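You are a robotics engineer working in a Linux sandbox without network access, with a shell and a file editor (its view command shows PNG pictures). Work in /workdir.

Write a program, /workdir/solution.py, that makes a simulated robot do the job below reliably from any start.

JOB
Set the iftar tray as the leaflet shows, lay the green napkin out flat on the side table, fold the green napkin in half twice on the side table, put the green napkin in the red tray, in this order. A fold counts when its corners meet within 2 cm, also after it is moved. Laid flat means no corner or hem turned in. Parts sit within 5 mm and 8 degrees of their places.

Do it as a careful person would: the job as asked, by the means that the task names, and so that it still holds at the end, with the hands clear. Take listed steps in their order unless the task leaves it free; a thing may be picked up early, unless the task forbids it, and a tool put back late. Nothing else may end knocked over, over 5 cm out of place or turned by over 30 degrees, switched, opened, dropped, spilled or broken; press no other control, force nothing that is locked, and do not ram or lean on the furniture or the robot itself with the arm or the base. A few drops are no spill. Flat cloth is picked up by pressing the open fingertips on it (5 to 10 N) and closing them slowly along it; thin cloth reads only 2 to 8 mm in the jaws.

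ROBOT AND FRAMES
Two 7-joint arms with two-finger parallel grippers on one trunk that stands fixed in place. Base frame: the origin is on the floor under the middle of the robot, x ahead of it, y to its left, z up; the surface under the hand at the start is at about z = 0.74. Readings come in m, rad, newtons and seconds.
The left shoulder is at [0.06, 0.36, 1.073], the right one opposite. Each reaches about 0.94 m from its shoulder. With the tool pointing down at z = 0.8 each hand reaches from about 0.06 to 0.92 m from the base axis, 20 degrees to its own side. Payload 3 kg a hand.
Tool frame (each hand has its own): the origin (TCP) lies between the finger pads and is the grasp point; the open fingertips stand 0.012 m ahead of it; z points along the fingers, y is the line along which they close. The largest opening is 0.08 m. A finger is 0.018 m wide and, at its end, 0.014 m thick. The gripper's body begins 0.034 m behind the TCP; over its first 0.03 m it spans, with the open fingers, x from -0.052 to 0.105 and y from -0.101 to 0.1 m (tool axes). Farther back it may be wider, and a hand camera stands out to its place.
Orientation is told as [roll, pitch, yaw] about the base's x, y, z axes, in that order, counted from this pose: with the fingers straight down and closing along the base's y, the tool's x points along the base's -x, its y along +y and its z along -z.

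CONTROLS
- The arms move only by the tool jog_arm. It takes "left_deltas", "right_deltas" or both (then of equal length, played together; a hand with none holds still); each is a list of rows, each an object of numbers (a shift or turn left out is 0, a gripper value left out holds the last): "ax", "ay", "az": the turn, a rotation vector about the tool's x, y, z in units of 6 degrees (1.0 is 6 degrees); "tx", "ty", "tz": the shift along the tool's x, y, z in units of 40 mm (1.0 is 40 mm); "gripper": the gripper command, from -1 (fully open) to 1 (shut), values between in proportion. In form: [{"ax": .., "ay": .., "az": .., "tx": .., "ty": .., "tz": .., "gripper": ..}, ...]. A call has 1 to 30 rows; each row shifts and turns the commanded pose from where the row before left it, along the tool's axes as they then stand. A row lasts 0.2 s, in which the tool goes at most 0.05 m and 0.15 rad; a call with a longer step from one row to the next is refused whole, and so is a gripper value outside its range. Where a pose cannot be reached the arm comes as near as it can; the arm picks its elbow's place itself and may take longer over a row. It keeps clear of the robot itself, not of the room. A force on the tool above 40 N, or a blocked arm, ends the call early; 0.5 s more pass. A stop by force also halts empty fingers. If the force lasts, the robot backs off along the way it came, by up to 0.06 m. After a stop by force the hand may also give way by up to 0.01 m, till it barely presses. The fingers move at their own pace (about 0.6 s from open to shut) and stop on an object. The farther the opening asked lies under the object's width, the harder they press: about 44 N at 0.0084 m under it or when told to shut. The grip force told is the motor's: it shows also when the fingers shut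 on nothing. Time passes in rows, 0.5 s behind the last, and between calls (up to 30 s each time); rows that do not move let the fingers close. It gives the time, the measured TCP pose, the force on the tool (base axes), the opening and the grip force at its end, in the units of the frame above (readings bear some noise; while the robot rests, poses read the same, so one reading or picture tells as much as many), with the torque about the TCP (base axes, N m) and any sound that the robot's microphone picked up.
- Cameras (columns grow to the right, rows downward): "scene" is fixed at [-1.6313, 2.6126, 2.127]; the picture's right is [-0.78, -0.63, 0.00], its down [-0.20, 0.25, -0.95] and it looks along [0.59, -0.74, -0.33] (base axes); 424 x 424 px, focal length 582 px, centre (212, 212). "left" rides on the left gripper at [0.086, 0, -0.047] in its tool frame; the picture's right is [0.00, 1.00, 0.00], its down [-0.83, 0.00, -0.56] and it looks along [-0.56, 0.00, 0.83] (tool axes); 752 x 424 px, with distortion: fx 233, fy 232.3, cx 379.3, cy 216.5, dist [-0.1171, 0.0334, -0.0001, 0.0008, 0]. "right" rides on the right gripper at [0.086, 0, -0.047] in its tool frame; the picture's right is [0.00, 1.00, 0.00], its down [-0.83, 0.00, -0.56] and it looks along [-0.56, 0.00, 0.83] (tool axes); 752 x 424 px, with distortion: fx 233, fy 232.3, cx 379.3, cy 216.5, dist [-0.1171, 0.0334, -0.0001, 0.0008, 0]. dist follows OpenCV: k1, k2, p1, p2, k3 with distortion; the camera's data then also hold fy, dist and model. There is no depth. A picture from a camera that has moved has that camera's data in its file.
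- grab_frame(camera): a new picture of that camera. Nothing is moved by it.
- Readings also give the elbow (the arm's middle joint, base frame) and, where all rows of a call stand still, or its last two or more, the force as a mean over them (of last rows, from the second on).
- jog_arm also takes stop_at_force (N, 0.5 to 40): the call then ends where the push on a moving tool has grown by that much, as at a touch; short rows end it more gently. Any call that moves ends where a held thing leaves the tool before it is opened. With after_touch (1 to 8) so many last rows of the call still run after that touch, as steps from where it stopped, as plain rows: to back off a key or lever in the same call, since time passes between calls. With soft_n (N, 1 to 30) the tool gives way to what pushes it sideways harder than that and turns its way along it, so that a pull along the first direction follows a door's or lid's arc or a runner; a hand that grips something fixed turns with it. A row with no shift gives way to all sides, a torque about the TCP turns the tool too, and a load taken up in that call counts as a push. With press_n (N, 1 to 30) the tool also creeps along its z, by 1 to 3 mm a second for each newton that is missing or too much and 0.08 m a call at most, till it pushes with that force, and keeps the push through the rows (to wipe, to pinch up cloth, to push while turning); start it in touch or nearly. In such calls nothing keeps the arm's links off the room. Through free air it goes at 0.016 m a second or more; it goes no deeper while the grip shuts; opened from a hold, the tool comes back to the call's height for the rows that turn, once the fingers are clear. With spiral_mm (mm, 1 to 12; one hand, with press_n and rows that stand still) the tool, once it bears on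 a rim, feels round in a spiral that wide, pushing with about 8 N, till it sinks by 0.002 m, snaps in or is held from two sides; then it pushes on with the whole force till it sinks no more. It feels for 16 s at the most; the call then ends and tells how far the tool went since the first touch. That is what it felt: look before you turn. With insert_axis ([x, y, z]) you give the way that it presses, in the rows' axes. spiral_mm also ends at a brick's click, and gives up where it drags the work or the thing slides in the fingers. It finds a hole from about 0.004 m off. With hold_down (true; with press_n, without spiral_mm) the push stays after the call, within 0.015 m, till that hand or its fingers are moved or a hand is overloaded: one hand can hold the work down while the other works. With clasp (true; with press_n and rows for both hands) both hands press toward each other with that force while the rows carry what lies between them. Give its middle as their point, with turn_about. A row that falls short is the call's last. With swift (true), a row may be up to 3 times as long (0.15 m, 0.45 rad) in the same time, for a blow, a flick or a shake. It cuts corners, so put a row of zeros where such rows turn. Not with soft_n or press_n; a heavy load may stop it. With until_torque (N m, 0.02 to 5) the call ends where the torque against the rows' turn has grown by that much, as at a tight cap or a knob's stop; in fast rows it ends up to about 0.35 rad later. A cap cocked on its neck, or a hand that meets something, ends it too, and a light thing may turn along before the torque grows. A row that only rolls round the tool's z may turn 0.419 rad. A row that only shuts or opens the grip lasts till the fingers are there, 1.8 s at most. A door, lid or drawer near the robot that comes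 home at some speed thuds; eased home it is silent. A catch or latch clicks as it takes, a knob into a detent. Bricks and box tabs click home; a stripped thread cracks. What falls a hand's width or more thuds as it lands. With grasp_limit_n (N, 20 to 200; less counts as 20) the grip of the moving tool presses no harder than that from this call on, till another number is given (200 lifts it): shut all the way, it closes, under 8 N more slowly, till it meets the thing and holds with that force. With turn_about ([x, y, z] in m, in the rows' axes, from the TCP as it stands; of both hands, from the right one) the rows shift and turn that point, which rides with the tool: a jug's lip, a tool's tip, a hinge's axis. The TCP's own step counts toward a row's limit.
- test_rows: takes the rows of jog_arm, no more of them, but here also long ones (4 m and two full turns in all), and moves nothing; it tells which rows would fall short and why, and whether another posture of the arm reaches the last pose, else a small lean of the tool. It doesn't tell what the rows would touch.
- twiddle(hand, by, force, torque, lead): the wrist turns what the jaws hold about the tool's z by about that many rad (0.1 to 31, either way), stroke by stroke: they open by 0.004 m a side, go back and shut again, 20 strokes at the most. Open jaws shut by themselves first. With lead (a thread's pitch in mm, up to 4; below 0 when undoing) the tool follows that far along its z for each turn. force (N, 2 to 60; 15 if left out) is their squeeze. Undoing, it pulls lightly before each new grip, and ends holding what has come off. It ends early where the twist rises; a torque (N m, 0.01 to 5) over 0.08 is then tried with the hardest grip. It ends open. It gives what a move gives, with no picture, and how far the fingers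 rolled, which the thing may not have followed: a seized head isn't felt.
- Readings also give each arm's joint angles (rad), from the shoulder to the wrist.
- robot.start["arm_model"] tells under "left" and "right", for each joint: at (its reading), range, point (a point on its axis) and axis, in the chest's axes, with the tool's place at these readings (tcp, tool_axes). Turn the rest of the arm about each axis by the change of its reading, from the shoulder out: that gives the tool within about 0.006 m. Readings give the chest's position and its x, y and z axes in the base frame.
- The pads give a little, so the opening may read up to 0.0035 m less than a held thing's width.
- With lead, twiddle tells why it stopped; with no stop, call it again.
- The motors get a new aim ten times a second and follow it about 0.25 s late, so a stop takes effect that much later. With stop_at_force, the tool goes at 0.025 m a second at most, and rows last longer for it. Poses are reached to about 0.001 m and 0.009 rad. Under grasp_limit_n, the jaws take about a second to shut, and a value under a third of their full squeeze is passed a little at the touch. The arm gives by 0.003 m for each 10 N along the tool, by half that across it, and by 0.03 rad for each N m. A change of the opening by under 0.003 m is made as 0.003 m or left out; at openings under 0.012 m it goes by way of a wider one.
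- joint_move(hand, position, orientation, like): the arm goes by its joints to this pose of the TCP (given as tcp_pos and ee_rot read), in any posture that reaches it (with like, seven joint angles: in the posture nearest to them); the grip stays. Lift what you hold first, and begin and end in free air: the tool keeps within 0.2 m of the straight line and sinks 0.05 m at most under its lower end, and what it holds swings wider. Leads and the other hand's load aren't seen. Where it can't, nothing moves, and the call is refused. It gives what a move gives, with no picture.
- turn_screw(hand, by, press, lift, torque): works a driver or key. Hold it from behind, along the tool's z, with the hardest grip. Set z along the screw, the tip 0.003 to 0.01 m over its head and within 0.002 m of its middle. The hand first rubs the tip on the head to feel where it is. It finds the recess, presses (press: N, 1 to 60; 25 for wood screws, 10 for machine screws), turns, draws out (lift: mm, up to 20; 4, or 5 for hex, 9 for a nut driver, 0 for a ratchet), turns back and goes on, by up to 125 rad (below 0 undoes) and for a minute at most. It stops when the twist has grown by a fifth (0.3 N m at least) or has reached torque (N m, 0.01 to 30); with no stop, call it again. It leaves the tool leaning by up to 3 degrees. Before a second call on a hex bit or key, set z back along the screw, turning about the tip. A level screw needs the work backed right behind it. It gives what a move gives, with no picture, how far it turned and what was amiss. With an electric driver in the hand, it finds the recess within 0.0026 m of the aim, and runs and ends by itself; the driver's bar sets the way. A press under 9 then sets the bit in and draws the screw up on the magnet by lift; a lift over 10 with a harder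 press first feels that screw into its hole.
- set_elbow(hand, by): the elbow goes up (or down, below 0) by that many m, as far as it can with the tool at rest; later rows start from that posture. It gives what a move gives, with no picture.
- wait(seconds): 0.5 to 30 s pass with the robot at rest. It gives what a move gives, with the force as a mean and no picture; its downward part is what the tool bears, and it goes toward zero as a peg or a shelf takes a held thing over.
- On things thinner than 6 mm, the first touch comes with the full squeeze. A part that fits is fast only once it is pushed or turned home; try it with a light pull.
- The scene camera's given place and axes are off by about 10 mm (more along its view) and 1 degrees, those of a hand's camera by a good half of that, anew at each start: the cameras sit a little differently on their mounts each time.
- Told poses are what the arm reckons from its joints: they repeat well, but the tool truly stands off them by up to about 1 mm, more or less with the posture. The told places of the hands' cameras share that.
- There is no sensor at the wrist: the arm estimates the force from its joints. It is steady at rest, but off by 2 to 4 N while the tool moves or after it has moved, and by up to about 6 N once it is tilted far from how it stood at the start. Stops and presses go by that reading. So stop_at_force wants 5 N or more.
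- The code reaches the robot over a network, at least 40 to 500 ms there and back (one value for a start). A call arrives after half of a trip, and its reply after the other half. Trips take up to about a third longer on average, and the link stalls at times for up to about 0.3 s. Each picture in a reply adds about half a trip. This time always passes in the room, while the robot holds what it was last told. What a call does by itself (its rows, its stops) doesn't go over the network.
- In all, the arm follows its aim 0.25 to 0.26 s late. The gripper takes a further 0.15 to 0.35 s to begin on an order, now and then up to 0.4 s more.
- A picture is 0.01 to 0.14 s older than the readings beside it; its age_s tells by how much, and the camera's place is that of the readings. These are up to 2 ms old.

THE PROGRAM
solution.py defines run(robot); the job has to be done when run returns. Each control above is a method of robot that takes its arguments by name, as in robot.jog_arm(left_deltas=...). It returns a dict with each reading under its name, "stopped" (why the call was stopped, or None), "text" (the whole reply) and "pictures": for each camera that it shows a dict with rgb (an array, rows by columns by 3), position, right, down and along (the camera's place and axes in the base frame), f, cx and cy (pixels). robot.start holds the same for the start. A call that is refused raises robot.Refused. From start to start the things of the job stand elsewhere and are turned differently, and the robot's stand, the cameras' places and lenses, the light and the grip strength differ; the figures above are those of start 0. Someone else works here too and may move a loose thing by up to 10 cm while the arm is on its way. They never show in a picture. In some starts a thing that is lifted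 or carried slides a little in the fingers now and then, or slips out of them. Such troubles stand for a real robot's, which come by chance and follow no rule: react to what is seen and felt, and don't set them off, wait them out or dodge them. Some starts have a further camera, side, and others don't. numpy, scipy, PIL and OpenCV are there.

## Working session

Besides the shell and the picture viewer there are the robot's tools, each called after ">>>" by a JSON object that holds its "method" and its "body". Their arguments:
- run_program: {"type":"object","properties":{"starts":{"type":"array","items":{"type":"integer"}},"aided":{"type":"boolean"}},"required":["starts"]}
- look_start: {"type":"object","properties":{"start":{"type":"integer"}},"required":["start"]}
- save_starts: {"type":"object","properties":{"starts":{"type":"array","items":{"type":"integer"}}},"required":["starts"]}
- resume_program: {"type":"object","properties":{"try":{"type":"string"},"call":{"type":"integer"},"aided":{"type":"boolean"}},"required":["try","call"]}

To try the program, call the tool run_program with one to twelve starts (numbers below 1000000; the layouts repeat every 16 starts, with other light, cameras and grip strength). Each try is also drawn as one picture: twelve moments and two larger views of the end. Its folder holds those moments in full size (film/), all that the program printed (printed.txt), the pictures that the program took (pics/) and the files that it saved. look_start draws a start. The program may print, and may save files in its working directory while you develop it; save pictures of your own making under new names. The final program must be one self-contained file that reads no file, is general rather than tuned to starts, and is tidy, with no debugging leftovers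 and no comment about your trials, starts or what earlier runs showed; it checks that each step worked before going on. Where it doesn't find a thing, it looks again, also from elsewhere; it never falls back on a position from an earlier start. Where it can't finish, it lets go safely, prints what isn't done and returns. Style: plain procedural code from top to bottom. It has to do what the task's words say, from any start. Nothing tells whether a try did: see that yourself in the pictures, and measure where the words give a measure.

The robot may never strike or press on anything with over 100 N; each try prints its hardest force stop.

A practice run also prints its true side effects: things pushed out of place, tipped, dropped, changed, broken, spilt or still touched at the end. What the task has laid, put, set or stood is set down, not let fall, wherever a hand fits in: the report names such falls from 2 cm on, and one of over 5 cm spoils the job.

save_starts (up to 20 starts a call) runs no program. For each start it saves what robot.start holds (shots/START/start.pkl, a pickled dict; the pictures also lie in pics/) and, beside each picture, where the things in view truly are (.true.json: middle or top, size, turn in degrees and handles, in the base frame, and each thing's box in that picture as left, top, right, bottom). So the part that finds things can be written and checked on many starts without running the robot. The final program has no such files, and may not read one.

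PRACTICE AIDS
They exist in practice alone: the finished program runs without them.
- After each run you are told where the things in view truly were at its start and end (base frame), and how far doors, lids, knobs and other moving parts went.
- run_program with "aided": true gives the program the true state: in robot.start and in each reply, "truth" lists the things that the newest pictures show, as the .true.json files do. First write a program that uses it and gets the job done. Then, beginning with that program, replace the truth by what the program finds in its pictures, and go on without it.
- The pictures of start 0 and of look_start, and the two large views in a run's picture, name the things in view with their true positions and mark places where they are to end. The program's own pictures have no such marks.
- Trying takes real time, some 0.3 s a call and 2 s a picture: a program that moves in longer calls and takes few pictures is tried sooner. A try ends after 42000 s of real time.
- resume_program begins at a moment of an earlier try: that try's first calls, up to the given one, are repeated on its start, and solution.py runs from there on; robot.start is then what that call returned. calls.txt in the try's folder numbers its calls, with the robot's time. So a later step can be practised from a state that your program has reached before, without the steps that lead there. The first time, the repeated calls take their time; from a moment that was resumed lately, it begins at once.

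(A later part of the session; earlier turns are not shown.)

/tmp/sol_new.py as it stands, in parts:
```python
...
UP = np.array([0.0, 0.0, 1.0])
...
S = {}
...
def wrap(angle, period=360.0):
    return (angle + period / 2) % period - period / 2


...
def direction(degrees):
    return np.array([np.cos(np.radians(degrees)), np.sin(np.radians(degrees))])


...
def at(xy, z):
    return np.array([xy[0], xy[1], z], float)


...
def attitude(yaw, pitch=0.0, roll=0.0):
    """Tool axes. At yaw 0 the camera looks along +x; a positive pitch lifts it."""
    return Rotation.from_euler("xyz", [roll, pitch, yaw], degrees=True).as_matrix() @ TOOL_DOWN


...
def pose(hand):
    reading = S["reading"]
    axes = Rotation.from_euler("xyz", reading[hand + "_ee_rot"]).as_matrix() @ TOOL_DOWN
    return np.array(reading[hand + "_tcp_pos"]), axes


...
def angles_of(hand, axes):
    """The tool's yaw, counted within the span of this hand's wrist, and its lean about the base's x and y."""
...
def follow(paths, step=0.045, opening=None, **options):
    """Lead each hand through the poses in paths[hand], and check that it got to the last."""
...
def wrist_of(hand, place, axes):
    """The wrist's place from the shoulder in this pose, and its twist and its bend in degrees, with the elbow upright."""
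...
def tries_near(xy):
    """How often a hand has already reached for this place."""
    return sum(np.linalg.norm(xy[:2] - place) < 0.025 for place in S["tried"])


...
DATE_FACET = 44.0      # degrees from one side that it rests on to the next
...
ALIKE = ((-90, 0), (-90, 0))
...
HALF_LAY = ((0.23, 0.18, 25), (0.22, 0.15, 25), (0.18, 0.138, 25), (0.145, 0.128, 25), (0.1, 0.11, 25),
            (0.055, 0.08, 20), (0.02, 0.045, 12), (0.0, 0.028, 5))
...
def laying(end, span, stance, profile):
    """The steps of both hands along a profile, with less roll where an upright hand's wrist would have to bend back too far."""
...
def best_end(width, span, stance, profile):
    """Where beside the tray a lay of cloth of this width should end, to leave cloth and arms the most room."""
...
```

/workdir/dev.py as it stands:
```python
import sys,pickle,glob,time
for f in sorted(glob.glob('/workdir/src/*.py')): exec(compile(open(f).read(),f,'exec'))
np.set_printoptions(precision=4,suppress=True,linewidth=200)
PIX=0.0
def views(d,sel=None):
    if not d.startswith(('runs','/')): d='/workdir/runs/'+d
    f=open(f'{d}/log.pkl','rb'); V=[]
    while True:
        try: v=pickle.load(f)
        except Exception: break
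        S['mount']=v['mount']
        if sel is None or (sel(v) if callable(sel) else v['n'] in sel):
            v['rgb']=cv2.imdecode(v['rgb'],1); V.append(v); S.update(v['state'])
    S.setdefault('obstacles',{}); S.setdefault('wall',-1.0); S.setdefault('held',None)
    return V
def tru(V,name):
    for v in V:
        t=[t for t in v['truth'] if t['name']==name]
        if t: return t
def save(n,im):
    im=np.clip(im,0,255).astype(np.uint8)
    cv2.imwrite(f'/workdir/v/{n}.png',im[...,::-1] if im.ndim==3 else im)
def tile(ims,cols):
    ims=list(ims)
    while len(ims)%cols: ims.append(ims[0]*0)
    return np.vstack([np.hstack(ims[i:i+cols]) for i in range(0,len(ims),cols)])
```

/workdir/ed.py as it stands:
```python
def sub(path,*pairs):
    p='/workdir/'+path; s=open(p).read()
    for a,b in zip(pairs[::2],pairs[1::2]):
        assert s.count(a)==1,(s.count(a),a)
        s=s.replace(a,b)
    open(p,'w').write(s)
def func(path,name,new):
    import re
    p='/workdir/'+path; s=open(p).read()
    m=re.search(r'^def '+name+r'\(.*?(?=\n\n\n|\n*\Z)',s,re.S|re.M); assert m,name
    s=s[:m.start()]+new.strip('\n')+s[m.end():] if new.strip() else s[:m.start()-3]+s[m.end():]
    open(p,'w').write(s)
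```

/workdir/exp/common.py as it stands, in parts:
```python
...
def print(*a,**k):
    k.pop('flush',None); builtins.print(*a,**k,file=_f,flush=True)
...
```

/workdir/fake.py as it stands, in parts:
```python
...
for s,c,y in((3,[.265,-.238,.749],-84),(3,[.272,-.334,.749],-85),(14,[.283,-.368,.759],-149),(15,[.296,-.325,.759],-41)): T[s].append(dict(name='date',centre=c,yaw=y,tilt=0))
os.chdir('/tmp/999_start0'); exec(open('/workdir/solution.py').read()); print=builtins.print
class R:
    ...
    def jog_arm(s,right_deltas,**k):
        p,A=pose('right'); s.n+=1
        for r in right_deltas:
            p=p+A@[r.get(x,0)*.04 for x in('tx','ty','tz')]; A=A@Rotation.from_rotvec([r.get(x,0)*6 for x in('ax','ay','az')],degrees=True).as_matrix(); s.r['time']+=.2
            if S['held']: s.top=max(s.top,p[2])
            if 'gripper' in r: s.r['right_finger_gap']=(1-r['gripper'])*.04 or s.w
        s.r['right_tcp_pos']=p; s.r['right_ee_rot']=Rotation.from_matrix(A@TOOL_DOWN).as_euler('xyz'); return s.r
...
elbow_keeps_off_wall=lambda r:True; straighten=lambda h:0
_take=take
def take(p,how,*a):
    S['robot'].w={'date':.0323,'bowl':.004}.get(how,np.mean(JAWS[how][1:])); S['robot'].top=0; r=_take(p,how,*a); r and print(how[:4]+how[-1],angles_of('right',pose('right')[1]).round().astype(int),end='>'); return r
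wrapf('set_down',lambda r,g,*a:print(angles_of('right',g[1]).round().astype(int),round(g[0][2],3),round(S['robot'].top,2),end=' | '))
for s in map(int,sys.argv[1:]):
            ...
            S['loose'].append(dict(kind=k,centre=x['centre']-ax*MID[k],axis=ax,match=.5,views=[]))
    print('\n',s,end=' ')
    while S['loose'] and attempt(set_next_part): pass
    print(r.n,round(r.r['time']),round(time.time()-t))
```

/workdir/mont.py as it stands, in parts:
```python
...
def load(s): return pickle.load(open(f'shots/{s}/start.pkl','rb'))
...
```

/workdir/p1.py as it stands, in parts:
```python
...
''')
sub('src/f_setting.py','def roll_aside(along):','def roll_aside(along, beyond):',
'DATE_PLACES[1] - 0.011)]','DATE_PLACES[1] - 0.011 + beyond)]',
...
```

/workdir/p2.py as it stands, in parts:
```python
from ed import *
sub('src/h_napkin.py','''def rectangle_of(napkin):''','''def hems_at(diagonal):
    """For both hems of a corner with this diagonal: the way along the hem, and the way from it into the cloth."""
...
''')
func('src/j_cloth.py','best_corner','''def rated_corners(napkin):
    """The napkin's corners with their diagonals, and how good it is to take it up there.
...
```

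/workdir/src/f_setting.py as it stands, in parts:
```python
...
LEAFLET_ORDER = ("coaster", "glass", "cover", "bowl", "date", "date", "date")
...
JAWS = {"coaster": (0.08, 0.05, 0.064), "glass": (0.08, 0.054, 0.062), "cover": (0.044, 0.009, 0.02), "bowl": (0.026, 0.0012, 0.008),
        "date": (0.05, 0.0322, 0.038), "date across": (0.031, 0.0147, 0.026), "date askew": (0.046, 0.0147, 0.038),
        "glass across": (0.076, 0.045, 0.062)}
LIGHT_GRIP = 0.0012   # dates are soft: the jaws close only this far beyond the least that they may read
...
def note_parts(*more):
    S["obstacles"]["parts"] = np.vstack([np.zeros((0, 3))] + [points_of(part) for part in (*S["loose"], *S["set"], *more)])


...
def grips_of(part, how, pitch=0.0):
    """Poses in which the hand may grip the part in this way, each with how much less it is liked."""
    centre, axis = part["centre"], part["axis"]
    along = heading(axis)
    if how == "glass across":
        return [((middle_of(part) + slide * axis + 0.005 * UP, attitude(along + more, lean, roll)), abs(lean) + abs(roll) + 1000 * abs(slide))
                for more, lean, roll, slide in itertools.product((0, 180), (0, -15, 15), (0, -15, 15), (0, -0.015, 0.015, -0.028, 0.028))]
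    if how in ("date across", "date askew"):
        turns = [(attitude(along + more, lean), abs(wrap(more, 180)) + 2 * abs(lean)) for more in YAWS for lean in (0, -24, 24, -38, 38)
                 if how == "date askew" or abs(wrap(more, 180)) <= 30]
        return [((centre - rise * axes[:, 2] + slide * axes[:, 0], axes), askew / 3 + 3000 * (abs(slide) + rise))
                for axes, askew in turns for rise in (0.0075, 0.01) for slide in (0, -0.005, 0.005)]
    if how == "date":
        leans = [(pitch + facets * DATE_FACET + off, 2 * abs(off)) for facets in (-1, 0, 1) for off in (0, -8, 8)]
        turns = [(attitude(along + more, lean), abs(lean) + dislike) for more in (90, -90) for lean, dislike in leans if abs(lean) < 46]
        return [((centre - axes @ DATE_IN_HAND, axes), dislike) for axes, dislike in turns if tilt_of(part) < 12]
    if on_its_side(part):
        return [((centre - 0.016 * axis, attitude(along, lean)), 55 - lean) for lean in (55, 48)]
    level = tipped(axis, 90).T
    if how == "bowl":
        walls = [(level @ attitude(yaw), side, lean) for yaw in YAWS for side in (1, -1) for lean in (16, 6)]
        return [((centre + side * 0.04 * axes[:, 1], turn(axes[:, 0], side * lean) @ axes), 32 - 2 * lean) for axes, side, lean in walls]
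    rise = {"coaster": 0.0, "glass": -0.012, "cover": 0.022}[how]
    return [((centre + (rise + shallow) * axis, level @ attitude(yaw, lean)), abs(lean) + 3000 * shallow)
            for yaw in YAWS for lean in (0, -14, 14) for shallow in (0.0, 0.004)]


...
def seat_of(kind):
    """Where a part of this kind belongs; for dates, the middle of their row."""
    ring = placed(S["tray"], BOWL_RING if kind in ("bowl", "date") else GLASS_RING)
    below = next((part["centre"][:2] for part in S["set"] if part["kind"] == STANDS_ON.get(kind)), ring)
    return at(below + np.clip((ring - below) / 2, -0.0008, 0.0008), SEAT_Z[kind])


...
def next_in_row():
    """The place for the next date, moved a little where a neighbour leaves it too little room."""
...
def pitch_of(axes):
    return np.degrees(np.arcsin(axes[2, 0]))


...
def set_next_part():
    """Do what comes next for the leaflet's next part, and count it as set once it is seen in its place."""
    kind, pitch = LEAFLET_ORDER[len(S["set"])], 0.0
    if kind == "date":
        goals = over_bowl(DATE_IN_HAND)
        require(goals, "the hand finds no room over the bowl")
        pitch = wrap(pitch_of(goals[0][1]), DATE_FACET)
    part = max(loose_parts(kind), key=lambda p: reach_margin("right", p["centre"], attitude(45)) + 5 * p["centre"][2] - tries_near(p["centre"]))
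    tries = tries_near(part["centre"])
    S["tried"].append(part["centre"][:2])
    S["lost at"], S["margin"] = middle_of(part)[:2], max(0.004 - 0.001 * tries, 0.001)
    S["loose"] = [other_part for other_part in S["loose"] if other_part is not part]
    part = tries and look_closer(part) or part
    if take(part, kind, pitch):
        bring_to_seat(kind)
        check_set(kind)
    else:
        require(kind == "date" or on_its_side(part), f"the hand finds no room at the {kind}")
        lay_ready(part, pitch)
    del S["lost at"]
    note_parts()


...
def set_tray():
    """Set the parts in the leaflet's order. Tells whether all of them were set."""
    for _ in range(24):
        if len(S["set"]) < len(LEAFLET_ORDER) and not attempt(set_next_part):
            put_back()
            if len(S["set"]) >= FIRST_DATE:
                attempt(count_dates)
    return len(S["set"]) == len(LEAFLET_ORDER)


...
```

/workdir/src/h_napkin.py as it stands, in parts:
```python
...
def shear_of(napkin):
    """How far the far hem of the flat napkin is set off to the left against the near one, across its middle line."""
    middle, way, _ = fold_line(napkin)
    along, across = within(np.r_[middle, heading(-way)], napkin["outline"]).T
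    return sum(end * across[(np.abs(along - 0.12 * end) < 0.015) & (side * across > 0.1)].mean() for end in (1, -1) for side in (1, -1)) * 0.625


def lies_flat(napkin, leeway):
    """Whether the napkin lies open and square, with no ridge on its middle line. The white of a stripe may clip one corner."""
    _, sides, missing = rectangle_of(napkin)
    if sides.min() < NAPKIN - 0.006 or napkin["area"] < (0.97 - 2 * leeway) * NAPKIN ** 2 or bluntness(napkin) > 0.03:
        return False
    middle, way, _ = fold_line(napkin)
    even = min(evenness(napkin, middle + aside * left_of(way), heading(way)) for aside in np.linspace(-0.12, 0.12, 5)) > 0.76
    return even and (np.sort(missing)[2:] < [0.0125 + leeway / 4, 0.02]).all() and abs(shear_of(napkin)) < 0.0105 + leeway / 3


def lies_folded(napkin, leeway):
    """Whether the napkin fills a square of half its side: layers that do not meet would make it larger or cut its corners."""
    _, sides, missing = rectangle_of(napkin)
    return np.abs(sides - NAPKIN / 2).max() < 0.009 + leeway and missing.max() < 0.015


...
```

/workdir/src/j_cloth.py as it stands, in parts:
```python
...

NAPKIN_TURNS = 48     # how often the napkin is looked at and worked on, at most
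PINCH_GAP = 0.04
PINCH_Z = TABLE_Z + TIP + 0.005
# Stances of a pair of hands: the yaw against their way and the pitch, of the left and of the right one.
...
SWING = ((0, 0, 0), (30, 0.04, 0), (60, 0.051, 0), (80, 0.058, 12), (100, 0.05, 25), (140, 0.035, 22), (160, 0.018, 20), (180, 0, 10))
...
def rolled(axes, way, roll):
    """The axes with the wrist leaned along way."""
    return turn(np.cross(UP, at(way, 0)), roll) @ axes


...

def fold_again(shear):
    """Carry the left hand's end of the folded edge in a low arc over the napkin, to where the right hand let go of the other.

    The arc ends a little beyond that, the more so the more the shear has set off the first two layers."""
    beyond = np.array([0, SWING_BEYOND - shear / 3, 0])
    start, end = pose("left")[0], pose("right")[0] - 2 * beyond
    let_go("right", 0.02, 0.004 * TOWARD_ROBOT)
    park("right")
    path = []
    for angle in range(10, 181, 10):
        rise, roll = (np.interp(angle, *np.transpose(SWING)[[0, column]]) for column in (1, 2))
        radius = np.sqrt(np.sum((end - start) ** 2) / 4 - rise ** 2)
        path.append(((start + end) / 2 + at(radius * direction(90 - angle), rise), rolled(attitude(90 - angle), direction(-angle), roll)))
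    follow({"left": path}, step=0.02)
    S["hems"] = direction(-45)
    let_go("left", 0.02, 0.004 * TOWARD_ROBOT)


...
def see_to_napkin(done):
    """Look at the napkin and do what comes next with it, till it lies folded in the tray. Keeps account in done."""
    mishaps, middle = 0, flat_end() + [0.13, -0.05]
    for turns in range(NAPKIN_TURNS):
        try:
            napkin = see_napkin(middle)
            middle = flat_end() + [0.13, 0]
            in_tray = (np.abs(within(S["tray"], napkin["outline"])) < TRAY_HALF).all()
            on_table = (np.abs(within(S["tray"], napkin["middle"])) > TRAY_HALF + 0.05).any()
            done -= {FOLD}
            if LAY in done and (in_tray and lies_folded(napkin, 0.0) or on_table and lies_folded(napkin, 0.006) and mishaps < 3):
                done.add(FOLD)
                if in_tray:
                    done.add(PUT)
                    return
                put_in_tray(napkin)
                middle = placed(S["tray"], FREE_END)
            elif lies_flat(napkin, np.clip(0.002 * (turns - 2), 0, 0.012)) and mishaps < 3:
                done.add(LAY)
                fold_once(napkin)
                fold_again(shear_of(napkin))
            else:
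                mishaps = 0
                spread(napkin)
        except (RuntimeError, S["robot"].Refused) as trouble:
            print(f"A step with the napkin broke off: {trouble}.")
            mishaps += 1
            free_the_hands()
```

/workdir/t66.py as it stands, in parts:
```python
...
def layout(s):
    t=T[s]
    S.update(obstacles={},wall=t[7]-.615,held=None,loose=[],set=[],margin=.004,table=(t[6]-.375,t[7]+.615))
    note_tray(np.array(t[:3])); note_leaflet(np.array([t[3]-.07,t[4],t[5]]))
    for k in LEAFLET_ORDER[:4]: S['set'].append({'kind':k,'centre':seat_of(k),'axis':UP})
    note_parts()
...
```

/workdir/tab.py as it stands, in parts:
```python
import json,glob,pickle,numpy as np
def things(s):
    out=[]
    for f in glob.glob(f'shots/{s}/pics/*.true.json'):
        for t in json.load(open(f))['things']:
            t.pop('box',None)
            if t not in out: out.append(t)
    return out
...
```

```bash
cd /workdir && python - <<'E'
from ed import *
sub('src/f_setting.py',
'''        "date": (0.05, 0.0322, 0.038), "date across": (0.031, 0.0147, 0.026), "date askew": (0.046, 0.0147, 0.038),
        "glass across": (0.076, 0.045, 0.062)}''',
'''        "date": (0.05, 0.0322, 0.038), "date by its ends": (0.05, 0.0322, 0.038), "date across": (0.031, 0.0147, 0.026),
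        "date askew": (0.046, 0.0147, 0.038), "glass across": (0.076, 0.045, 0.062)}''',
'''    if how == "date":
        leans = [(pitch + facets * DATE_FACET + off, 2 * abs(off)) for facets in (-1, 0, 1) for off in (0, -8, 8)]
        turns = [(attitude(along + more, lean), abs(lean) + dislike) for more in (90, -90) for lean, dislike in leans if abs(lean) < 46]
''','''    if how in ("date", "date by its ends"):
        leans = (0, -8, 8, -20, 20, -36, 36) if how != "date" or tries_near(centre) > 3 else (0,)
        turns = [(attitude(along + more, pitch + lean), 2 * abs(lean)) for more in (90, -90) for lean in leans if abs(pitch + lean) < 46]
''',
'''        pitch = wrap(pitch_of(goals[0][1]), DATE_FACET)
''','''        pitch = pitch_of(goals[0][1])
''',
'''    """Do what comes next for the leaflet's next part, and count it as set once it is seen in its place."""
''','''    """Do what comes next for the leaflet's next part, and count it as set once it is seen in its place.

    A date is gripped at the pitch that the hand has over the bowl, so that it comes down on the side that it lay on."""
''',
'''    for _ in range(24):
        if len(S["set"])''','''    for _ in range(32):
        if len(S["set"])''')
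sub('src/h_napkin.py','''abs(shear_of(napkin)) < 0.0105 + leeway / 3''','''abs(shear_of(napkin)) < 0.008 + leeway / 6''',
'''missing.max() < 0.015
''','''missing.max() < 0.0125 + leeway / 2
''')
sub('src/j_cloth.py','''def fold_again(shear):''','''def swing_between(start, end, least_bend):
    """The left hand's poses along the arc of the second fold, with less roll where its wrist would have to bend back too far."""
    path = []
    for angle in range(10, 181, 10):
        rise, most = (np.interp(angle, *np.transpose(SWING)[[0, column]]) for column in (1, 2))
        place = (start + end) / 2 + at(np.sqrt(np.sum((end - start) ** 2) / 4 - rise ** 2) * direction(90 - angle), rise)
        leaned = [rolled(attitude(90 - angle), direction(-angle), roll) for roll in np.linspace(most, -8, 15)]
        path.append((place, next((axes for axes in leaned if wrist_of("left", place, axes)[2] > least_bend), leaned[-1])))
    return {"left": path}


def fold_again(shear):''',
'''    path = []
    for angle in range(10, 181, 10):
        rise, roll = (np.interp(angle, *np.transpose(SWING)[[0, column]]) for column in (1, 2))
        radius = np.sqrt(np.sum((end - start) ** 2) / 4 - rise ** 2)
        path.append(((start + end) / 2 + at(radius * direction(90 - angle), rise), rolled(attitude(90 - angle), direction(-angle), roll)))
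    follow({"left": path}, step=0.02)
    S["hems"] = direction(-45)
''','''    swings = [swing_between(start, end, least_bend) for least_bend in (-13, -7, 0)]
    follow(next(filter(feasible, swings), swings[0]), step=0.02)
    S["hems"] = direction(-45)
''',
'''NAPKIN_TURNS = 48     # how often the napkin is looked at and worked on, at most
''','''NAPKIN_TURNS = 48     # how often the napkin is looked at and worked on, at most
TIME_ALLOWED = 2700   # seconds after which no further work on it is begun
''',
'''    for turns in range(NAPKIN_TURNS):
''','''    for turns in itertools.takewhile(lambda _: S["reading"]["time"] < TIME_ALLOWED, range(NAPKIN_TURNS)):
''')
E
cat build.sh; grep -l "def true_room" exp/*.py *.py; grep -n 'S\["reading"\] =' src/*.py | cut -c1-120; ls exp | head -50 | tr '\n' ' '
```

```text
#!/bin/sh
cd /workdir; cat src/*.py exp/common.py exp/$1.py > solution.py; python3 -m py_compile solution.py
exp/common.py
src/a_motion.py:104:    S["reading"] = S["robot"].jog_arm(**{hand + "_deltas": r for hand, r in rows.items()}, **options
src/d_room.py:172:    S["reading"] = S["robot"].joint_move(
src/d_room.py:197:            S["reading"] = S["robot"].set_elbow(hand=hand, by=0.1)
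common.py e1.py e10.py e11.py e12.py e13.py e14.py e15.py e16.py e17.py e18.py e19.py e2.py e20.py e21.py e22.py e23.py e24.py e25.py e26.py e27.py e28.py e29.py e3.py e30.py e31.py e32.py e33.py e34.py e4.py e5.py e6.py e7.py e8.py e9.py fold.py 
```

```bash
cd /workdir && cat src/*.py exp/common.py > /tmp/dry.py && sed -i "s#/workdir/solution.py#/tmp/dry.py#" fake.py && nproc && (for s in $(seq 0 15); do (OMP_NUM_THREADS=1 timeout 150 python fake.py $s > /tmp/f$s.txt 2>&1 &) ; done; sleep 5; while pgrep -f "python fake.py" >/dev/null 2>&1 && [ $((i+=1)) -lt 50 ] && [ $(pgrep -fc "timeout 150 python") -gt 1 ]; do sleep 2; done); for s in $(seq 0 15); do echo -n "$s: "; cat /tmp/f$s.txt | tr '\n' ' ' | sed 's/.*bowll[^|]*|//' | tr -s ' ' | cut -c1-520; echo; done
```

```text
2
0:  set_next_part broke off: the date is not in the fingers. 48 64 89 

1:  set_next_part broke off: the date is not in the fingers. 39 51 91 

2:  set_next_part broke off: the date is not in the fingers. 39 50 77 

3:  set_next_part broke off: the date is not in the fingers. 39 50 75 

4:  set_next_part broke off: the date is not in the fingers. 48 66 91 

5:  set_next_part broke off: the date is not in the fingers. 39 52 86 

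6:  set_next_part broke off: the date is not in the fingers. 39 47 88 

7:  set_next_part broke off: the date is not in the fingers. 39 55 75 

8:  set_next_part broke off: the date is not in the fingers. 48 63 79 

9:  set_next_part broke off: the date is not in the fingers. 49 70 91 

10:  set_next_part broke off: the date is not in the fingers. 48 67 90 

11:  set_next_part broke off: the date is not in the fingers. 48 66 86 

12:  set_next_part broke off: the date is not in the fingers. 39 52 90 

13:  set_next_part broke off: the date is not in the fingers. 48 65 91 

14:  set_next_part broke off: the date is not in the fingers. 49 73 87 

15:  set_next_part broke off: the date is not in the fingers. 39 52 91 
```

```bash
cd /workdir && cat > t70.py <<'E'
__name__='x'
exec(open('t66.py').read())
for s in (105,115,114):
    layout(s)
    end=best_end(.31,.24,ALIKE,HALF_LAY); last=laying(end,.24,ALIKE,HALF_LAY)[-1]
    for b in (-13,-7,0):
        P=swing_between(last['left'][0],last['right'][0]-[0,.01,0],b)['left']
        print(s,b,' '.join(f"{np.degrees(np.arccos(-p[1][2,2])):.0f}/{np.linalg.norm(wrist_of('left',*p)[0]):.2f}" for p in P[9:]))
E
python t70.py
```

```text
105 -13 25/0.34 24/0.33 24/0.32 23/0.30 22/0.29 21/0.27 16/0.27 12/0.26 7/0.25
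105 -7 25/0.34 24/0.33 24/0.32 23/0.30 22/0.29 15/0.28 10/0.28 7/0.27 5/0.26
105 0 25/0.34 24/0.33 24/0.32 21/0.30 13/0.30 9/0.29 6/0.28 2/0.28 0/0.27
115 -13 25/0.41 24/0.40 24/0.38 23/0.37 22/0.36 21/0.34 20/0.33 15/0.32 10/0.31
115 -7 25/0.41 24/0.40 24/0.38 23/0.37 22/0.36 21/0.34 20/0.33 15/0.32 10/0.31
115 0 25/0.41 24/0.40 24/0.38 23/0.37 22/0.36 19/0.35 12/0.34 8/0.33 6/0.32
114 -13 25/0.51 24/0.51 24/0.50 23/0.49 22/0.47 21/0.46 20/0.45 15/0.44 10/0.43
114 -7 25/0.51 24/0.51 24/0.50 23/0.49 22/0.47 21/0.46 20/0.45 15/0.44 10/0.43
114 0 25/0.51 24/0.51 24/0.50 23/0.49 22/0.47 21/0.46 20/0.45 15/0.44 10/0.43
```

```bash
cd /workdir && python - <<'E'
s=open('fake.py').read()
s=s.replace("(1-r['gripper'])*.04 or s.w","max((1-r['gripper'])*.04,s.w)").replace("{'date':.0323,","{'date':.0345,'date by its ends':.0345,")
s=s.replace("    print('\\n',s,end=' ')","    S['loose']=[p for p in S['loose'] if p['kind']=='date']\n    for k in LEAFLET_ORDER[:4]: S['set'].append({'kind':k,'centre':seat_of(k),'axis':UP})\n    note_parts(); print('\\n',s,round(S['tray'][2]),end=' ')")
s=s.replace("_take=take","count_dates=lambda *v:(S['set'].append({'kind':'date','centre':next_in_row(),'axis':at(direction(S['tray'][2]+90),0)}),note_parts())\n_take=take")
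s=s.replace("print(how[:4]+how[-1],angles_of('right',pose('right')[1]).round().astype(int),end='>')","print(how[5:9] or 'D',round(angles_of('right',pose('right')[1])[0]),'p',round(pitch_of(pose('right')[1])),end='>')")
s=s.replace("print(angles_of('right',g[1]).round().astype(int),round(g[0][2],3),round(S['robot'].top,2),end=' | ')","print(round(angles_of('right',g[1])[0]),'p',round(pitch_of(g[1])),round(S['robot'].top,2),end=' | ',flush=True)")
open('fake2.py','w').write(s)
E
export OMP_NUM_THREADS=1; timeout 170 python fake2.py 0 1 4 5 9 2 3 6 > /tmp/fa.txt 2>&1 & timeout 170 python fake2.py 10 11 13 15 12 14 7 8 > /tmp/fb.txt 2>&1; wait; cat /tmp/fa.txt /tmp/fb.txt | grep . | cut -c1-600
```

```text
 0 -87 by i 90 p 0>45 p 0 0.8 | D 45 p 36>93 p 36 0.82 | D 77 p 30>93 p 30 0.83 | D -30 p 24>93 p 24 0.83 | 36 57 19
 1 -99 by i 98 p 0>23 p 0 0.8 | D 23 p 36>81 p 36 0.84 | D 43 p 30>81 p 30 0.84 | acro 82 p 0>-23 p 0 0.81 | D 67 p 24>81 p 24 0.83 | 45 67 23
 4 -97 by i 2 p 0>32 p 0 0.8 | D 32 p 36>83 p 36 0.86 | aske 89 p 0>29 p 0 0.8 | D -1 p 30>83 p 30 0.84 | D -25 p 24>83 p 24 0.83 | 45 68 29
 5 -88 by i 10 p 8>55 p 8 0.8 | D 55 p 36>92 p 36 0.84 | acro 17 p 24>2 p 24 0.8 | by i 53 p 36>53 p 36 0.8 | D 53 p 30>92 p 30 0.84 | D 92 p 24>92 p 24 0.84 | 54 72 28
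 9 -85 by i 76 p 0>61 p 0 0.8 | D 61 p 36>95 p 36 0.84 | D -5 p 30>95 p 30 0.83 | acro -37 p 38>113 p 38 0.8 | D 38 p 24>95 p 24 0.84 | 47 76 23
 2 102 D 62 p 0>102 p 0 0.82 | D 173 p -16>102 p -16 0.83 | D -20 p 0>102 p 0 0.83 | 27 40 14
 3 81 D 71 p 0>81 p 0 0.82 | aske 21 p 24>51 p 24 0.8 | D 36 p -16>81 p -16 0.83 | aske 20 p 38>65 p 38 0.8 | D 50 p 0>81 p 0 0.83 | 45 60 30
 6 171 D 81 p 36>-9 p 36 0.82 | 
 10 -91 by i 0 p 8>45 p 8 0.8 | D 45 p 36>89 p 36 0.86 | D -4 p 30>89 p 30 0.83 | acro 0 p 24>30 p 24 0.8 | D 90 p 24>89 p 24 0.86 | 45 68 24
 11 -76 D -1 p 36>104 p 36 0.84 | acro 101 p 0>56 p 0 0.8 | D -4 p 30>104 p 30 0.83 | D -69 p 24>104 p 24 0.83 | 38 65 19
 13 -103 by i -6 p 0>24 p 0 0.8 | D 24 p 36>77 p 36 0.84 | D -79 p 30>77 p 30 0.83 | D 42 p 24>77 p 24 0.83 | 38 58 20
 15 -91 by i -9 p 0>36 p 0 0.8 | D 36 p 36>89 p 36 0.86 | aske 81 p 0>21 p 0 0.8 | D 49 p 30>89 p 30 0.83 | D 51 p 24>89 p 24 0.86 | 45 63 30
 12 -101 by i 112 p 0>37 p 0 0.8 | D 37 p 36>79 p 36 0.86 | D -25 p 30>79 p 30 0.84 | D 9 p 24>79 p 24 0.83 | 36 60 20
 14 80 by i -45 p 20>45 p 20 0.8 | D 45 p 0>80 p 0 0.82 | by i 73 p 20>28 p 20 0.8 | acro 16 p 24>91 p 24 0.8 | D 16 p -16>80 p -16 0.83 | D 28 p 0>80 p 0 0.83 | 54 72 22
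 7 91 D -24 p 0>91 p 0 0.82 | D 127 p -16>92 p -16 0.83 | by i 2 p 20>32 p 20 0.8 | D 32 p 0>91 p 0 0.83 | 36 51 16
 8 118 D 96 p 0>118 p 0 0.82 | D -35 p -16>118 p -16 0.83 | acro 22 p 0>52 p 0 0.8 | 
```

```bash
cd /workdir && cat src/*.py > solution.py && python -m py_compile solution.py && cp solution.py final_v3.py && grep -n "TIME_ALLOWED\|DATE_FACET" solution.py | cut -c1-150 && python -c "
import pickle,glob
print(pickle.load(open(glob.glob('shots/*/start.pkl')[0],'rb'))['time'])" && grep -n "\['time'\]\|\[\"time\"\]" exp/common.py | head -3 | cut -c1-200
```

```text
736:DATE_FACET = 44.0      # degrees from one side that it rests on to the next
1352:        on_edge = abs(wrap(pitch_of(goal[1]) - pitch_of(S["held"]["origin"][1]), DATE_FACET)) if S["held"] else 0
1809:TIME_ALLOWED = 2700   # seconds after which no further work on it is begun
2212:    for turns in itertools.takewhile(lambda _: S["reading"]["time"] < TIME_ALLOWED, range(NAPKIN_TURNS)):
0.0
21:    print(f"  [pic {S['npic']} {hand} call {S['robot'].n} t {S['reading']['time']} {who}]")
25:    r=S['reading']; print(tag,'call',S['robot'].n,'t',r['time'],round(time.time()-S['t0']),r['stopped'],pose(h)[0],angles_of(h,pose(h)[1]).round(1),'F',force(h),'gap',gap(h),r[h+'_finger_force'],fl
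59:        r=f(*a,**k); print(f"{name} call {S['robot'].n} t {S['reading']['time']}:",*[short(x) for x in a],'->',short(r))
```

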